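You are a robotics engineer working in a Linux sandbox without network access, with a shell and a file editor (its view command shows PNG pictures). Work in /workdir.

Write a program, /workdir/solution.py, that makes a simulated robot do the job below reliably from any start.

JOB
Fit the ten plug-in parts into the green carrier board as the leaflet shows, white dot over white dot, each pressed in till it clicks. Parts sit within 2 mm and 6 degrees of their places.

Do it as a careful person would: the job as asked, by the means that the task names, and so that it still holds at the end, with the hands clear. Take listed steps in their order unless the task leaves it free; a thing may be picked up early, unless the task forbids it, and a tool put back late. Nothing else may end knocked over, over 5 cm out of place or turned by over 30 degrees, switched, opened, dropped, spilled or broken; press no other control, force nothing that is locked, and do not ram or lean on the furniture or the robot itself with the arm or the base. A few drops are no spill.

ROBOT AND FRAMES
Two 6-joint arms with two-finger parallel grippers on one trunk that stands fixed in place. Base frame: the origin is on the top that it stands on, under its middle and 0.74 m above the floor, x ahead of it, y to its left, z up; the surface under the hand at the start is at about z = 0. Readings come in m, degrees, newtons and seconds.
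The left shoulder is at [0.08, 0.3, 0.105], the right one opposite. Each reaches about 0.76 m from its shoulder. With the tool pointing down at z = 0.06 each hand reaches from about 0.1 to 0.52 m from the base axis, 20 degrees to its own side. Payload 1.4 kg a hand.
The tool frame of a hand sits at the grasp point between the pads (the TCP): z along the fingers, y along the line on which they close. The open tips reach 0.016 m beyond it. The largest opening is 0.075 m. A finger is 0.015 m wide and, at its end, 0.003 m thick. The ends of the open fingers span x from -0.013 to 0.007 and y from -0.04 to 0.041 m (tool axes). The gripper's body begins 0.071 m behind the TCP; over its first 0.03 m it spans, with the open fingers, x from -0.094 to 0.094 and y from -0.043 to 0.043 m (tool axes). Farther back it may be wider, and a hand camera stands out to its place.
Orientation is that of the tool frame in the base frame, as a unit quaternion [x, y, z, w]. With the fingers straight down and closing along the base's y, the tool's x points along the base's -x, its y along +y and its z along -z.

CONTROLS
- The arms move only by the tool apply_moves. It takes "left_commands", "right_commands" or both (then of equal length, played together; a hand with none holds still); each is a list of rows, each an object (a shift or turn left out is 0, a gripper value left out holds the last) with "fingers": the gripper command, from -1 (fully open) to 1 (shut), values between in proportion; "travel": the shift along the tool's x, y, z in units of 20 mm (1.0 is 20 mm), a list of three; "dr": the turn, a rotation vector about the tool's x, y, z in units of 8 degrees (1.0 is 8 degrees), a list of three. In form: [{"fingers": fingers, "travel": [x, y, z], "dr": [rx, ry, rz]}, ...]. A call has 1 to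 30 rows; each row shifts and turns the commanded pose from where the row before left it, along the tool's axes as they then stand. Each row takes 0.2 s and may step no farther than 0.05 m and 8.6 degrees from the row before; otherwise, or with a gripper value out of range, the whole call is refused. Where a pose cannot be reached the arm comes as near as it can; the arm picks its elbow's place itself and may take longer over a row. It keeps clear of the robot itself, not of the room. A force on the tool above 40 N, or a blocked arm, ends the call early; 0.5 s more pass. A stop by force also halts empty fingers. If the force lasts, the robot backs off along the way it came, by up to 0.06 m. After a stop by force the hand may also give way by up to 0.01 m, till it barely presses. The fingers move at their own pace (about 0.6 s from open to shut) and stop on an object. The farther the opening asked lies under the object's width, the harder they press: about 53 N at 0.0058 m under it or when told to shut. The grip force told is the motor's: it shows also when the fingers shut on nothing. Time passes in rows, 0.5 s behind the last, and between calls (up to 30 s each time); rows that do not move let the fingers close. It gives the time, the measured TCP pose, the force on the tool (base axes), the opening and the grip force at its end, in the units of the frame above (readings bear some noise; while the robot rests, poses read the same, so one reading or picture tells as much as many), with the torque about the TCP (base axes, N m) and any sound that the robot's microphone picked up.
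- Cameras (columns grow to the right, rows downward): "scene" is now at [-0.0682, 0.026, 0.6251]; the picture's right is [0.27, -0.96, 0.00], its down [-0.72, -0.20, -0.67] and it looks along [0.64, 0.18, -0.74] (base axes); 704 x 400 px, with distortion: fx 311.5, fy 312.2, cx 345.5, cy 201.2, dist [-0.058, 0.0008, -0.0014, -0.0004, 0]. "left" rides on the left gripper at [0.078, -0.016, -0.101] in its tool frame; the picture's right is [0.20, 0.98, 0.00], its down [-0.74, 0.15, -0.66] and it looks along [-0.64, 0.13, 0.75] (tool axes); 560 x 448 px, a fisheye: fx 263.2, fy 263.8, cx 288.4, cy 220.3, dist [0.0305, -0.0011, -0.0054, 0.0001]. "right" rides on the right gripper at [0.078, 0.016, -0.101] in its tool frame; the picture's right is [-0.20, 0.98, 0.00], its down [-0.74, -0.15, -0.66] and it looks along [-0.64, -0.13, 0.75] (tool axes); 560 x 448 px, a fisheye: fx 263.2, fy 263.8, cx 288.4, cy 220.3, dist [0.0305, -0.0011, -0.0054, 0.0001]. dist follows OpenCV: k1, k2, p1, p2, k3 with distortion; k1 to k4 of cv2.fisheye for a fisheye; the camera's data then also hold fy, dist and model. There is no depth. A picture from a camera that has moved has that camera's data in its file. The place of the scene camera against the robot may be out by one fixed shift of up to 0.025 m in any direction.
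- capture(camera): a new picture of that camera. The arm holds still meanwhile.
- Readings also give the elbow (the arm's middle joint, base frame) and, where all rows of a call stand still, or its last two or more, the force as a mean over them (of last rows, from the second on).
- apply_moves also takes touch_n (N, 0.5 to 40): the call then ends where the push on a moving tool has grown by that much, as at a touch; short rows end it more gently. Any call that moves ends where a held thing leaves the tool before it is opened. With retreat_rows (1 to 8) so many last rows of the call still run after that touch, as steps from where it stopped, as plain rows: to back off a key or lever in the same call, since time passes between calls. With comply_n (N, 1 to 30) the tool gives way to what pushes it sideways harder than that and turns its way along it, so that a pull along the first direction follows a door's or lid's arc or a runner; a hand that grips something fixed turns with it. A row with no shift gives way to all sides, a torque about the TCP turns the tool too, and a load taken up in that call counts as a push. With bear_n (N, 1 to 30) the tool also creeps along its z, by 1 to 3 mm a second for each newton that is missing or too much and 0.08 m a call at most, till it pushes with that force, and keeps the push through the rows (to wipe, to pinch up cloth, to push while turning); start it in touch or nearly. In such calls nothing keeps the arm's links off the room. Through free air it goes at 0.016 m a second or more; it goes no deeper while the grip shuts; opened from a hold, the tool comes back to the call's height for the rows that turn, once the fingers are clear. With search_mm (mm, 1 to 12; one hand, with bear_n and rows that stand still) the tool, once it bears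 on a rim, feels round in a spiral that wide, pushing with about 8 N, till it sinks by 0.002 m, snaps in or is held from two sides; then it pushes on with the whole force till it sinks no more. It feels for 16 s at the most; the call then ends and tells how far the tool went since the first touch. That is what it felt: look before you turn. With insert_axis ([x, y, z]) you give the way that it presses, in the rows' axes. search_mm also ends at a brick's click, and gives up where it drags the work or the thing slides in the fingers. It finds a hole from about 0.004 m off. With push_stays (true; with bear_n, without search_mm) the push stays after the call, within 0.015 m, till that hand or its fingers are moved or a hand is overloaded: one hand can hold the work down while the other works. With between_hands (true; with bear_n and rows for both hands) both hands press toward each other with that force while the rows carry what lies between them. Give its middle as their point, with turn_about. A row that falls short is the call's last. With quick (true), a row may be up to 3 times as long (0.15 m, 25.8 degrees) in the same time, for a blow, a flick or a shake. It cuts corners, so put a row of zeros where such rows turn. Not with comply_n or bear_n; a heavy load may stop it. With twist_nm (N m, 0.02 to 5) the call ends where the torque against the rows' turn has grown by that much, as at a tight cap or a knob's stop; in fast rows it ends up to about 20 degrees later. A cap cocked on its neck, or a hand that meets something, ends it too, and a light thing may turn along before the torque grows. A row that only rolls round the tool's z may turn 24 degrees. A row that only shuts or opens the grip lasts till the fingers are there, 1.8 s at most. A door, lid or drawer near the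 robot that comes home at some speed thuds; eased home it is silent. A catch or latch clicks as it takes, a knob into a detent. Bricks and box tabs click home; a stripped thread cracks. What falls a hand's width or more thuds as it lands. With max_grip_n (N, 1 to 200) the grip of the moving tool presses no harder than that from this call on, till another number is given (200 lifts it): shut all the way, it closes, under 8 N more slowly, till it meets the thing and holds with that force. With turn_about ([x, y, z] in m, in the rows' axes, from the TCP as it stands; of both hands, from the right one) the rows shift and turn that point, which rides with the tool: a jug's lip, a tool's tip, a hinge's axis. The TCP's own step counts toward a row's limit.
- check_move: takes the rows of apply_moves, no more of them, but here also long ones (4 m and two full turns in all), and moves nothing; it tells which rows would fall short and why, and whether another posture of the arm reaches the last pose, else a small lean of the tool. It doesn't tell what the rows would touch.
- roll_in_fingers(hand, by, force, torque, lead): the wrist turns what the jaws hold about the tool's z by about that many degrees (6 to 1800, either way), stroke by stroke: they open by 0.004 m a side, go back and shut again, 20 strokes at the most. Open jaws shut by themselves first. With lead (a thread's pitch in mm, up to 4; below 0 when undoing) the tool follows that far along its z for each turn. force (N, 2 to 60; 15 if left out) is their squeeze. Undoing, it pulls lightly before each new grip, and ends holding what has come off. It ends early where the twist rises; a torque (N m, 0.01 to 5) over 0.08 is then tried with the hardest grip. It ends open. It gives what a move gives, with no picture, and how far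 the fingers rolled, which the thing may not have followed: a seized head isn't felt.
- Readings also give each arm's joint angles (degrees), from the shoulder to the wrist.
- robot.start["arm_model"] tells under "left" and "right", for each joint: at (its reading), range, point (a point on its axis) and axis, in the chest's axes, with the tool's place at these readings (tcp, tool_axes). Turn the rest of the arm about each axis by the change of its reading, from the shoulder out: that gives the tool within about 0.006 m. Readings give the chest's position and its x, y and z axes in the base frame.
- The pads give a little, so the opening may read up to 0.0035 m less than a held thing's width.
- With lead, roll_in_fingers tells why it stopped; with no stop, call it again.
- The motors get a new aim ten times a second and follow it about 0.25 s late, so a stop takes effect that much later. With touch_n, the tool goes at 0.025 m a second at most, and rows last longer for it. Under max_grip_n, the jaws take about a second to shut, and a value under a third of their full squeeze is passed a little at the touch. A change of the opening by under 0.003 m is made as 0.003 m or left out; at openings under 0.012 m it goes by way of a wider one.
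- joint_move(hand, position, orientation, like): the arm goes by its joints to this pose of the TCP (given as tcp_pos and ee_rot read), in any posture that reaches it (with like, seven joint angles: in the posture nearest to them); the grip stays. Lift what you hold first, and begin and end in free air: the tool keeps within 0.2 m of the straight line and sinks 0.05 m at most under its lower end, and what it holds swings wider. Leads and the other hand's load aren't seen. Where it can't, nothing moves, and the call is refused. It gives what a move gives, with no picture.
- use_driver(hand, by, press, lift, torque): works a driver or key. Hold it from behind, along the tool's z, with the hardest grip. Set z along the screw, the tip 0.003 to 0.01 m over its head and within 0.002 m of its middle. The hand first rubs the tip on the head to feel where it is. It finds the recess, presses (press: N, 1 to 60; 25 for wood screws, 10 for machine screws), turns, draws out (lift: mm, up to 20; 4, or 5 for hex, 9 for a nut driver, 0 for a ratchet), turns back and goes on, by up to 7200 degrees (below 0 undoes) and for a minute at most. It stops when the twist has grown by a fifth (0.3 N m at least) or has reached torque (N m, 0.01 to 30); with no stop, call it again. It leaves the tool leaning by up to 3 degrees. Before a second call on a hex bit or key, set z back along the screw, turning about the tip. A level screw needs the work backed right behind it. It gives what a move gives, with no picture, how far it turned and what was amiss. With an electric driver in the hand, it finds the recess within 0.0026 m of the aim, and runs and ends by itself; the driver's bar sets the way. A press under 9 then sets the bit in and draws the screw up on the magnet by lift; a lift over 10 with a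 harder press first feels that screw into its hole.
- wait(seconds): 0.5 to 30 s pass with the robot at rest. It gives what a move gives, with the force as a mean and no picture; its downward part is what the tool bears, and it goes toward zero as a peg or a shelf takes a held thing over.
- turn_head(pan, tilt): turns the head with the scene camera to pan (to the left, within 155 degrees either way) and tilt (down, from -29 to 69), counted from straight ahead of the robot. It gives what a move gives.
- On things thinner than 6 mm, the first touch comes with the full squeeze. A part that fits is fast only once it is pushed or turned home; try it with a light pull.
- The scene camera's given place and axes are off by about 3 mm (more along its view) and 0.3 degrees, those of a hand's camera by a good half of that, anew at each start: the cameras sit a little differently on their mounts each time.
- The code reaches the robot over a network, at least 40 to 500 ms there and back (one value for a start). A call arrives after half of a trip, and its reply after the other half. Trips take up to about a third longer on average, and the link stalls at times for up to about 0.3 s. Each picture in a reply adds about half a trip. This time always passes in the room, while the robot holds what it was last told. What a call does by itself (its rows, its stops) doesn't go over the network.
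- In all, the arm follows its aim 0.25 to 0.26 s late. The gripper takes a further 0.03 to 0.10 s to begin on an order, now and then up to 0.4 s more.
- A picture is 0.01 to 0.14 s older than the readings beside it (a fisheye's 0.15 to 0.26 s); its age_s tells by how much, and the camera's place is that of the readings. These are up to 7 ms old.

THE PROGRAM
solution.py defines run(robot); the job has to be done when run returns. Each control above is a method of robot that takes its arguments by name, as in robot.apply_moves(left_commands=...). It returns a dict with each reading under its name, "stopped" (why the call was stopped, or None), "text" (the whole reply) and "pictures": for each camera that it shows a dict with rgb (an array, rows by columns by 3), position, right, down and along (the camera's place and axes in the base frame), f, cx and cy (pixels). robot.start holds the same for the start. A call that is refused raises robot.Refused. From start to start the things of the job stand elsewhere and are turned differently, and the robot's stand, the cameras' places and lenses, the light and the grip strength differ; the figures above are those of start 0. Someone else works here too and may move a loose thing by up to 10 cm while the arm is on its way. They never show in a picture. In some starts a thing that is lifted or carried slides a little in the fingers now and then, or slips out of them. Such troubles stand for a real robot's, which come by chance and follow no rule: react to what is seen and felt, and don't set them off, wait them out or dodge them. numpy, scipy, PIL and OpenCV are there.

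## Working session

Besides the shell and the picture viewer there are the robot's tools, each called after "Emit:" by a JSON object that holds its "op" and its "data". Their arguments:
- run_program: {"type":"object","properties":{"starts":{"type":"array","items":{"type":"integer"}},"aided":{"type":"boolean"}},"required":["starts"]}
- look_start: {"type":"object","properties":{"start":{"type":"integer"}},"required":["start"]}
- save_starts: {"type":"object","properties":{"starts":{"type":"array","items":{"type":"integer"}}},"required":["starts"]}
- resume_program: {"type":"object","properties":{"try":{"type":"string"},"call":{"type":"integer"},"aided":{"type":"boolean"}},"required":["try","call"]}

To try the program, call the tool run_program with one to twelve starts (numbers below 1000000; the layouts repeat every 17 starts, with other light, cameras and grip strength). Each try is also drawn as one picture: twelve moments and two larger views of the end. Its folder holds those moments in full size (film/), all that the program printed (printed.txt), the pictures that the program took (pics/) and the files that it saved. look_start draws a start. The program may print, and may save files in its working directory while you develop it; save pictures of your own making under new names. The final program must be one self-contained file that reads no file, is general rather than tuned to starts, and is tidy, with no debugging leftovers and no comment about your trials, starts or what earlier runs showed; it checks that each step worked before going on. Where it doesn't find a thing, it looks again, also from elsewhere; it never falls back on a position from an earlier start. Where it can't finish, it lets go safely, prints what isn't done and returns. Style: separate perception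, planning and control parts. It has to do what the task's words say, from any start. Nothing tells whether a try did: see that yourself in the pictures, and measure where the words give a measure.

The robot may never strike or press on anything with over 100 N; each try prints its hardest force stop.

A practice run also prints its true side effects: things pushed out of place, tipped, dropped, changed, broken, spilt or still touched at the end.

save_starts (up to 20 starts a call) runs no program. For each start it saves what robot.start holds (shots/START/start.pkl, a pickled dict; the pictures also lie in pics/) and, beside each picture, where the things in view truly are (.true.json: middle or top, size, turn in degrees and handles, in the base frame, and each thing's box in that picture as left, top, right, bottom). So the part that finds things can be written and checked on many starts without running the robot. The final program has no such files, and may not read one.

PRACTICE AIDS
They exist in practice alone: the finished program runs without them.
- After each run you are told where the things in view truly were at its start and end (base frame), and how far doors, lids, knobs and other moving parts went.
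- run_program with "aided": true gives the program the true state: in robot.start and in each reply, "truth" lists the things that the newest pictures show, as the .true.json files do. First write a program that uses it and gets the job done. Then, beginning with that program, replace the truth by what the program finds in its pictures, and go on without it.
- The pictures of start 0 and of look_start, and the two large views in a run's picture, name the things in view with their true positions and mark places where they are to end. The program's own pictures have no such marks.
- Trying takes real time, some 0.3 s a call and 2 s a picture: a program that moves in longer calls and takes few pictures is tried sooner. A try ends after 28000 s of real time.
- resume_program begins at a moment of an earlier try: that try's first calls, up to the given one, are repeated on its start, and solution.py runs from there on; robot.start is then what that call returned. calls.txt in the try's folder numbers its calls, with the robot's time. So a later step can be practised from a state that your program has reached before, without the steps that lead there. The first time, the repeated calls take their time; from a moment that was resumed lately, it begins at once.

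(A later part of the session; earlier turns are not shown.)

```bash
cd /workdir && cat build.py dev/lib.py dev/debug.py dev/x_gallery.py dev/g1.py dev/k2.py dev/ov.py; ls dev runs shots
```

```text
import glob, re, sys
parts=[open(f).read().strip('\n') for f in sorted(glob.glob('/workdir/src/*.py'))]
text='\n\n\n'.join(parts)+'\n'
out='/workdir/solution.py'
if sys.argv[1]=='final':
    text=''.join(l for l in text.splitlines(True) if not l.rstrip().endswith('# DEBUG')).replace("except Setback as setback:","except Setback:")
    out=sys.argv[2] if len(sys.argv)>2 else out
else:
    text='import os; os.environ.setdefault("OPENBLAS_NUM_THREADS","1")\n'+text+open('/workdir/dev/debug.py').read()
    if len(sys.argv)>2: text+='\n'+open(sys.argv[2]).read()
open(out,'w').write(text)
compile(text,'solution','exec'); print(len(text.splitlines()),'lines')
import os; os.environ.setdefault("OPENBLAS_NUM_THREADS","1")
import sys, glob, pickle, time, json
sys.path.insert(0,'/workdir/dev')
for _f in sorted(glob.glob('/workdir/src/*.py')): exec(compile(open(_f).read(),_f,'exec'))
from base import sheet,label,zoom
np.set_printoptions(precision=3, suppress=True, linewidth=170)
def pics(run): return [x for x in pickle.load(open(f'/workdir/runs/{run}/log.pkl','rb')) if x[0]=='pic']
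def u8(x,k=1): 
    x=np.clip(x*255,0,255).astype(np.uint8)
    return cv2.resize(x,None,fx=k,fy=k,interpolation=cv2.INTER_CUBIC) if k!=1 else x
SC=np.r_[[1000]*3,[57.296]*3]
NAMES={'motor driver module':'driver','regulator module':'regulator','processor module':'processor','motion sensor module':'sensor','radio module':'radio','power relay':'relay','fuse cartridge':'fuse','round buzzer':'buzzer'}

def load(run):
    run=glob.glob(f'/workdir/runs/{run}*')[0]
    L=pickle.load(open(run+'/log.pkl','rb'))
    for h in SIDES:
        fs=sorted((f for f in glob.glob(f'{run}/pics/*_{h}.png') if not os.path.basename(f).startswith('000')),key=lambda f:int(os.path.basename(f).split('_')[0]))
        es=[e for e in L['log'] if e['h']==h]
        for e,f in zip(es[::-1],fs[::-1]) if len(fs)==len(es) else zip(es,fs): e['file']=f
    return L
def entry(L,n): return next(e for e in L['log'] if e['n']==n)
def view_of(e):
    d=dict(e['data']); 
    d['rgb']=cv2.imread(e['file'])[...,::-1]
    arm=Arm(e['h']); arm.mount=e['mount']
    pic=Picture(d); op=round(max(e['opening'],0)/MM,1)
    bulk = Drawing(pic, [(gripper_bulk(round(op)), inv(arm.mount))], (0, 0, *pic.size), 1)
    return View(pic,e['camera'],pic.valid & ~grow(bulk.cover(0) > 0, 3),[(finger_model(op),e['tool'])])
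def overlay(view,items,centre,half=60,k=4,only=None):
    c=view.pixels(centre).round().astype(int); c=np.clip(c,half,np.array(view.picture.size)-half)
    w=(c[0]-half,c[1]-half,c[0]+half,c[1]+half)
    img=u8(view.picture.rgb[w[1]:w[3],w[0]:w[2]],k).copy(); raw=img.copy()
    d=Drawing(view.picture,[(m,inv(view.camera)@p) for m,p in items],w,k)
    f=d.face; own=d.owner[f]
    for i,col in enumerate([(0,255,0),(255,255,0),(255,0,255),(0,255,255)][:only or 4]):
        g=np.where(own==i,f,0); e=np.zeros(f.shape,bool); e[1:]|=g[1:]!=g[:-1]; e[:,1:]|=g[:,1:]!=g[:,:-1]
        img[e]=(0.4*img[e]+0.6*np.array(col)).astype(np.uint8)
    return raw,img
def save(name,rows):
    W=max(sum(i.shape[1] for i in r) for r in rows)
    out=np.vstack([np.pad(np.hstack(r),((0,0),(0,W-sum(i.shape[1] for i in r)),(0,0))) for r in rows])
    cv2.imwrite(f'/workdir/tmp/{name}.png',out[...,::-1])
def lab(img,t): cv2.putText(img,str(t),(4,16),0,0.55,(255,255,255),1,cv2.LINE_AA); return img

# ---------------- development only
import os, pickle, time as _time, traceback
np.set_printoptions(precision=3, suppress=True, linewidth=200)
_SC = np.r_[[1000] * 3, [57.296] * 3]
_NAMES = {'motor driver module':'driver','regulator module':'regulator','processor module':'processor','motion sensor module':'sensor','radio module':'radio','power relay':'relay','fuse cartridge':'fuse','round buzzer':'buzzer'}
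class _D: n = 0; t = 0; log = []; truth = []; t0 = _time.time(); moves = []; wait = 0
class _Proxy:
    def __init__(s, r): s.r = r; s.start = r.start; s.Refused = r.Refused
    def __getattr__(s, name):
        def f(**kw):
            t = _time.time()
            try: out = getattr(s.r, name)(**kw)
            finally: _D.n += 1; _D.wait += _time.time() - t
            _D.t = out.get('time', _D.t); _D.last = out
            if out.get('truth'): _D.truth = out['truth']
            return out
        return f
def _f(x):
    if isinstance(x, list): return str(x)
    if isinstance(x, np.ndarray):
        if x.shape == (4, 4): return f"{(x[:3,3]*1000).round(1)} y{deg(heading(x)):.1f}"
        if x.shape == (6,) and np.abs(x).max() < 0.2: return str((x * _SC).round(1))
        if x.shape == (3,): return str((x * 1000).round(1))
        return str(x.round(2))
    if isinstance(x, (float, np.floating)): return f"{x:.2f}"
    return str(x)
def note(*a): print(f"[{_D.n} {_D.t:.0f}s]", *map(_f, a), flush=True)
def keep(hand, view):
    d = {k: v for k, v in _D.last['pictures'][hand.name].items() if k != 'rgb'}
    _D.log.append(dict(n=_D.n, h=hand.name, data=d, camera=view.camera, tool=hand.pose, joints=hand.joints.copy(), opening=hand.opening, mount=hand.arm.mount.copy(), truth=_D.truth, seated=set(_D.job.world.seated), wboard=_D.job.world.board, tag='view'))
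def said(hand, rows, options):
    r = hand.reply
    extra = [l for l in r['text'].split('\n') if not l.startswith(('left_', 'right_', 'time', 'chest', 'head', 'left joints', 'right joints', 'truth', 'stops so far'))]
    if options or r['stopped'] or any(extra): note('   call', hand.name, len(rows), {k: v for k, v in options.items() if k != 'insert_axis'}, place_of(hand.pose), 'F', r[hand.name + '_wrist_force'], 'w', r[hand.name + '_width'] * 1000, ' | '.join(extra)[:400])
def went(hand, path): _D.moves.append(dict(n=_D.n, h=hand.name, path=np.array(path), end=hand.joints.copy(), aim=hand.arm.read_joints(hand.aim), known=hand.aim_known))
def _true(kind, at):
    c = [t for t in _D.truth if _NAMES.get(t['name']) == kind]
    return min(c, key=lambda t: norm(np.subtract(t['centre'], at)), default=None)
def _vs(kind, pose):
    m = carry(pose, part_model(kind).middle); t = _true(kind, m)
    if t is None: return ''
    per = 360 / SYMMETRY[kind] if t['tilt'] < 45 else 360
    yaw = deg(heading(pose)) if pose[2, 2] > 0.7 else deg(np.arctan2(pose[0, 2], -pose[1, 2]))
    return f"| vs truth {((m - t['centre']) * 1000).round(0)} yaw {(yaw - t['yaw'] + per / 2) % per - per / 2:.0f} tilt {deg(np.arccos(np.clip(pose[2,2],-1,1))):.0f}/{t['tilt']}"
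def listed(job, view):
    if not view.picture.fisheye: note('scene', [(p.kind[:4] + '?' * p.doubtful, (p.middle[:2] * 1000).round().tolist()) for p in job.world.loose])
def identified(job, blob, best, exactly):
    if best.kind is None: return note('   blob unexplained', blob.middle)
    if exactly or blob.view.picture.fisheye:
        note('   seen' + ' exactly' * exactly, best.kind, best.score, best.pose, 'whole' * bool(blob.whole), [(s.kind[:3], round(float(s.score), 3), round(deg(heading(s.pose)))) for s in blob.results] if exactly else '', _vs(best.kind, best.pose))
    if exactly: _D.log[-1].update(tag='look', kind=best.kind, pose=best.pose, score=best.score)
def planned(job, part, step):
    if step is None:
        _D.log.append(dict(n=_D.n, h='plan', board=job.world.board, leaflet=job.world.leaflet, seated=set(job.world.seated), loose=[(p.kind, p.pose, p.doubtful, p is part, set(p.bad_holds)) for p in job.world.loose], arms={n: (h.arm.joint_errors, h.arm.tool_error, h.arm.mount) for n, h in job.hands.items()}))
        return note('   no plan')
    note('   plan', step.hand, step.number, 'w', step.hold.width * 1000, 'pitch', round(deg(pitch_of(step.grasp))), 'cant', round(deg(step.grasp[2, 1])), 'final' if step.final else _f(step.target) + f' up {step.target[2,:3].round()}')
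def grasped(job, hand, part, step, off): note('   grasped w', hand.opening * 1000, 'off', off)
def in_hand(grip, fit):
    hand, part = grip.hand, grip.part
    if fit.pose is None:
        _D.log[-1].update(tag='lost', kind=part.kind, pose=grip.pose, score=0)
        return note('   in hand: none, w', hand.opening * 1000, _vs(part.kind, grip.pose))
    _D.held = f"p {fit.agreement:.2f} {(place_of(fit.pose) - place_of(grip.held)).round(4) * 1000}"
    if not any(f.name == 'look_at_socket' for f in traceback.extract_stack()): note('   in hand', _D.held, _vs(part.kind, hand.pose @ fit.pose))
    _D.log[-1].update(tag='held', kind=part.kind, pose=hand.pose @ fit.pose, score=fit.agreement)
def at_socket(job, grip, board, seat):
    note('   socket b', board.agreement, twist_between(job.world.board, board.pose)[:3], _D.held, 'OFF', (twist_between(seat, grip.pose) * _SC).round(1).tolist())
    _D.log[-1].update(tag='socket', board=board.pose, seat=seat)
def poised(hand, lateral, dz, wrong): _D.poise.append((lateral[[0, 2]] * 1000).round(1).tolist() + [round(dz * 1000)])
_D.poise = []
def landed(job, hand, seat, held, aimed):
    note('   LANDED aimed', aimed * 1000, 'by readings', twist_between(seat, hand.pose @ held), 'F', hand.reply[hand.name + '_wrist_force'], len(_D.poise), _D.poise[0], _D.poise[-1]); _D.poise = []
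def run(robot):
    _D.truth = robot.start.get('truth', [])
    _D.job = Job(_Proxy(robot))
    try: _D.job.run()
    finally:
        pickle.dump(dict(log=_D.log, moves=_D.moves), open('log.pkl', 'wb'))
        print('real', round(_time.time() - _D.t0), 'waiting', round(_D.wait), 'cpu', round(_time.process_time()), 'calls', _D.n, 'sim', _D.t)
_old_run = Job.run
def _gallery(self):
    _old_run(self)
    for name in ('right', 'left'):
        hand = self.use(name)
        for places, dist in (((0, 1, 4), 0.15), ((2, 3, 6), 0.15), ((5, 7, 8, 9), 0.15)):
            target = np.mean([place_of(self.world.seat(p)) for p in places], 0) + (0, 0, 0.01)
            joints, costs = viewpoints(self.room(hand), target, dist, 0.012)
            joints = joints[costs < costs.min(initial=np.inf) + 0.6]
            chosen = list(joints[spread_out(joints * (1, 1, 1, 1.5, 1.5, 1.5), 9 if name == 'right' else 4)])
            while chosen:
                try: self.travel(hand, chosen.pop(int(norm(chosen - hand.joints, axis=1).argmin())), FULL_OPENING)
                except Setback: continue
                hand.view(); _D.log[-1].update(tag='gallery')
    self.park(hand)
Job.run = _gallery
from lib import *
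L=load('021'); D={d['n']:d for d in pickle.load(open('kin_021.pkl','rb')) if 'cam' in d}
rows=[]
for place in map(int,sys.argv[1:]):
    kind=PLACES[place].kind; m=part_model(kind); c=[]
    for n,d in D.items():
        if d['tag']!='gallery' or d['h']!='right' or d['a']<0.75: continue
        e=entry(L,n); board=e['camera']@inv(d['cam']); pose=board@seat_on_board(place); mid=carry(pose,m.middle)
        c.append((norm(mid-place_of(e['camera'])),n,pose,mid,board))
    c.sort(key=lambda x:x[0]); r1,r2=[],[]
    for dist,n,pose,mid,board in c:
        v=view_of(entry(L,n))
        fing=Drawing(v.picture,[(v.props[0][0],inv(v.camera)@v.props[0][1])],(0,0,560,448),1).cover(0)>0
        px=v.pixels(carry(pose,m.outline)).round().astype(int)
        if not v.sees(carry(pose,m.outline)).all() or fing[px[:,1],px[:,0]].any(): continue
        half=50 if kind=='processor' else 33
        a,b=overlay(v,[(m,pose),(board_model(),board)],mid,half,4 if half==50 else 6,only=1)
        r1.append(lab(cv2.resize(a,(400,400)),n)); r2.append(cv2.resize(b,(400,400)))
        if len(r1)==5: break
    rows+=[r1,r2]
save('ov',rows)
from lib import *
D=pickle.load(open('kin_021.pkl','rb'))
BT=spin(Z,-np.pi/2,(0.3162,-0.0098,0.018))
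def gravity(arm,q):
    s,e,w,r,t=arm.links(q)
    pts=[(place_of(s)+place_of(e))/2,(place_of(e)+place_of(w))/2,place_of(w),place_of(r),carry(r,[(0,0,0.07)])[...,0,:]]
    ms=[1.4,1.0,0.45,0.4,0.7]
    axes=[(s,Y,0),(e,Y,1),(w,Y,3),(r@spin(Z,-arm.side*q[...,5]),X,4)]
    out=np.zeros(q.shape)
    for j,(f,ax,first) in enumerate(axes):
        for p,m in list(zip(pts,ms))[first:]:
            out[...,j+1]+=m*9.81*np.cross(p-place_of(f),[0,0,-1.]).__mul__(f[...,:3,ax]).sum(-1)*(arm.side if j==3 else 1)
    return out
def truepart(d):
    c=[t for t in d['truth'] if NAMES.get(t['name'])==d['kind']]; m=carry(d['est'],part_model(d['kind']).middle)
    t=min(c,key=lambda t:norm(np.subtract(t['centre'],m))); return np.r_[t['centre'][:2],m[2]-carry(d['est'],part_model(d['kind']).outline)[:,2].min()]
def run(h,extra,freeboard=False,usecal=None,useparts=True,show=False):
    arm=Arm(h); B=[d for d in D if d['h']==h and 'cam' in d and d['tag']!='socket' and d['a']>0.74 and not (h=='left' and d['n'] in(81,252))]
    P=[d for d in D if d['h']==h and 'part' in d and d['a']>0.7 and d['n']!=81]
    arm.mount=B[-1]['mount']
    qB=np.array([d['q'] for d in B]); cB=np.array([d['cam'] for d in B]); qP=np.array([d['q'] for d in P])
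    pc=np.array([carry(d['part'],part_model(d['kind']).middle) for d in P]); pt=np.array([truepart(d) for d in P])
    gB,gP=gravity(arm,qB),gravity(arm,qP)
    use=np.array([usecal is None or d['n']<40 for d in B])
    spread=np.r_[[20*MM if freeboard else 1e-4]*2,rad(0.5 if freeboard else 0.1),rad([2.5]*6),[1*MM]*3,rad([0.15 if 'rot' not in extra else 1]*3),
        np.array([0.002,0.003,0.01,0.01]) if 'g' in extra else [1e-7]*4, [0.02 if 'scale' in extra else 1e-7]*6, [0.01 if 'base' in extra else 1e-7]*3,rad([1 if 'tilt' in extra else 1e-5]*2),[0.01 if 'tool' in extra else 1e-7]*3]
    def cam(x,q,g):
        qq=q+x[3:9]+g*np.r_[0,x[15:19],0]+(q-qB.mean(0))*x[19:25]
        return nudge(shift(*arm.foot),np.r_[x[25:30],0])@shift(*-arm.foot)@arm.read_pose(qq)@nudge(np.eye(4),x[9:15])@shift(*x[30:33])@arm.mount
    def res(x):
        board=nudge(BT,np.r_[x[:2],0,0,0,x[2]])
        rb=twist_between(cam(x,qB,gB)@inv(arm.mount),board@cB@inv(arm.mount))
        C=cam(x,qP,gP); ray=np.einsum('nij,nj->ni',C[:,:3,:3],pc); o=place_of(C); hit=o+ray*((pt[:,2]-o[:,2])/ray[:,2])[:,None]
        return rb,(hit-pt)[:,:2],(o+ray-pt)[:,2]
    def f(x):
        rb,rp,_=res(x)
        return np.r_[x/spread,(rb[use]/np.r_[[0.7*MM]*3,[rad(0.2)]*3]).ravel(),(rp/0.001).ravel()*useparts]
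    x=least_squares(f,np.zeros(len(spread)),x_scale=spread,loss='soft_l1').x
    rb,rp,z=res(x)
    print(h,extra,'free' if freeboard else '','cal' if usecal else '','parts' if useparts else '','rms',(np.sqrt((rb**2).mean(0))*SC).round(2),'parts',(np.sqrt((rp**2).mean(0))*1000).round(1),'board',(x[:3]*(1000,1000,57)).round(1))
    if show:
        print('  off',deg(x[3:9]).round(2),'tool',(x[9:15]*SC).round(2),'g',deg(x[15:19]).round(3),'scale',x[19:25].round(3),'base',(x[25:28]*1000).round(1),deg(x[28:30]).round(2),(x[30:33]*1000).round(1))
        print('  ',[(d['kind'][:3],(r*1000).round(1).tolist(),round(zz*1000,1)) for d,r,zz in zip(P,rp,z)])
if __name__=='__main__':
  for h in ('left','right'):
    run(h,[],True,True,False,True)
    run(h,[],True,None,False)
    run(h,[],False,None,True,True)
    for ex in (['g'],['rot'],['scale'],['base'],['tilt'],['tool'],['g','base','tilt'],['g','scale'],['g','scale','base','tilt','rot','tool']): run(h,ex,show=True)
from lib import *
L=load(sys.argv[1]); rows=[[],[]]
half=int(os.environ.get('H',55))
for n in map(int,sys.argv[2:]):
    e=entry(L,n); v=view_of(e)
    items=[]
    if e.get('pose') is not None: items.append((part_model(e['kind']),e['pose'])); c=carry(e['pose'],part_model(e['kind']).middle)
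    else: c=carry(e['tool'],(0,0,0.025))
    items+=v.props+[(board_model(),e.get('board',e['wboard']))]
    a,b=overlay(v,items,c,half,max(1,round(200/half)))
    rows[0].append(lab(a,n)); rows[1].append(b)
save('ov',rows)
dev:
P_buzzer.pkl
P_driver.pkl
P_f.pkl
P_fuse.pkl
P_processor.pkl
P_radio.pkl
P_regulator.pkl
P_relay.pkl
P_sensor.pkl
__pycache__
bP.pkl
bP2.pkl
base.py
board0.pkl
board1.pkl
board10.pkl
board11.pkl
board12.pkl
board13.pkl
board14.pkl
board15.pkl
board16.pkl
board2.pkl
board3.pkl
board4.pkl
board5.pkl
board6.pkl
board7.pkl
board8.pkl
board9.pkl
boardfit.py
bposes.pkl
bposes2.pkl
bposes2.py
br.py
br2.py
br3.log
br3.py
cal.py
cal2.py
cal3.py
chk.pkl
debug.py
exp.py
fing.log
fing.py
g1.py
k1.py
k2.py
kin0.py
kin_021.pkl
lib.py
ov.py
partfit.py
plan_test.py
pposes.pkl
pr.py
pr1.log
pr2.log
show.py
t1.py
t10.py
t11.py
t12.py
t2.py
t20.py
t21.py
t22.py
t23.py
t24.py
t25.py
t26.py
t3.py
t30.py
t4.py
t5.py
t6.py
t7.py
t8.py
t9.py
truth.py
vis.py
x_creep.py
x_drift.py
x_fric.py
x_gallery.py
x_ins.py

runs:
002_start1
003_start6
004_start6
005_start6
006_start4
007_start6
008_start6
009_start6
010_start6
011_start6
012_start6
013_start6
014_start6
015_start6
016_start6
017_start23
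018_start23
019_start6
020_start6
021_start6

shots:
0
1
10
11
12
13
14
15
16
2
3
4
5
6
7
8
9
```

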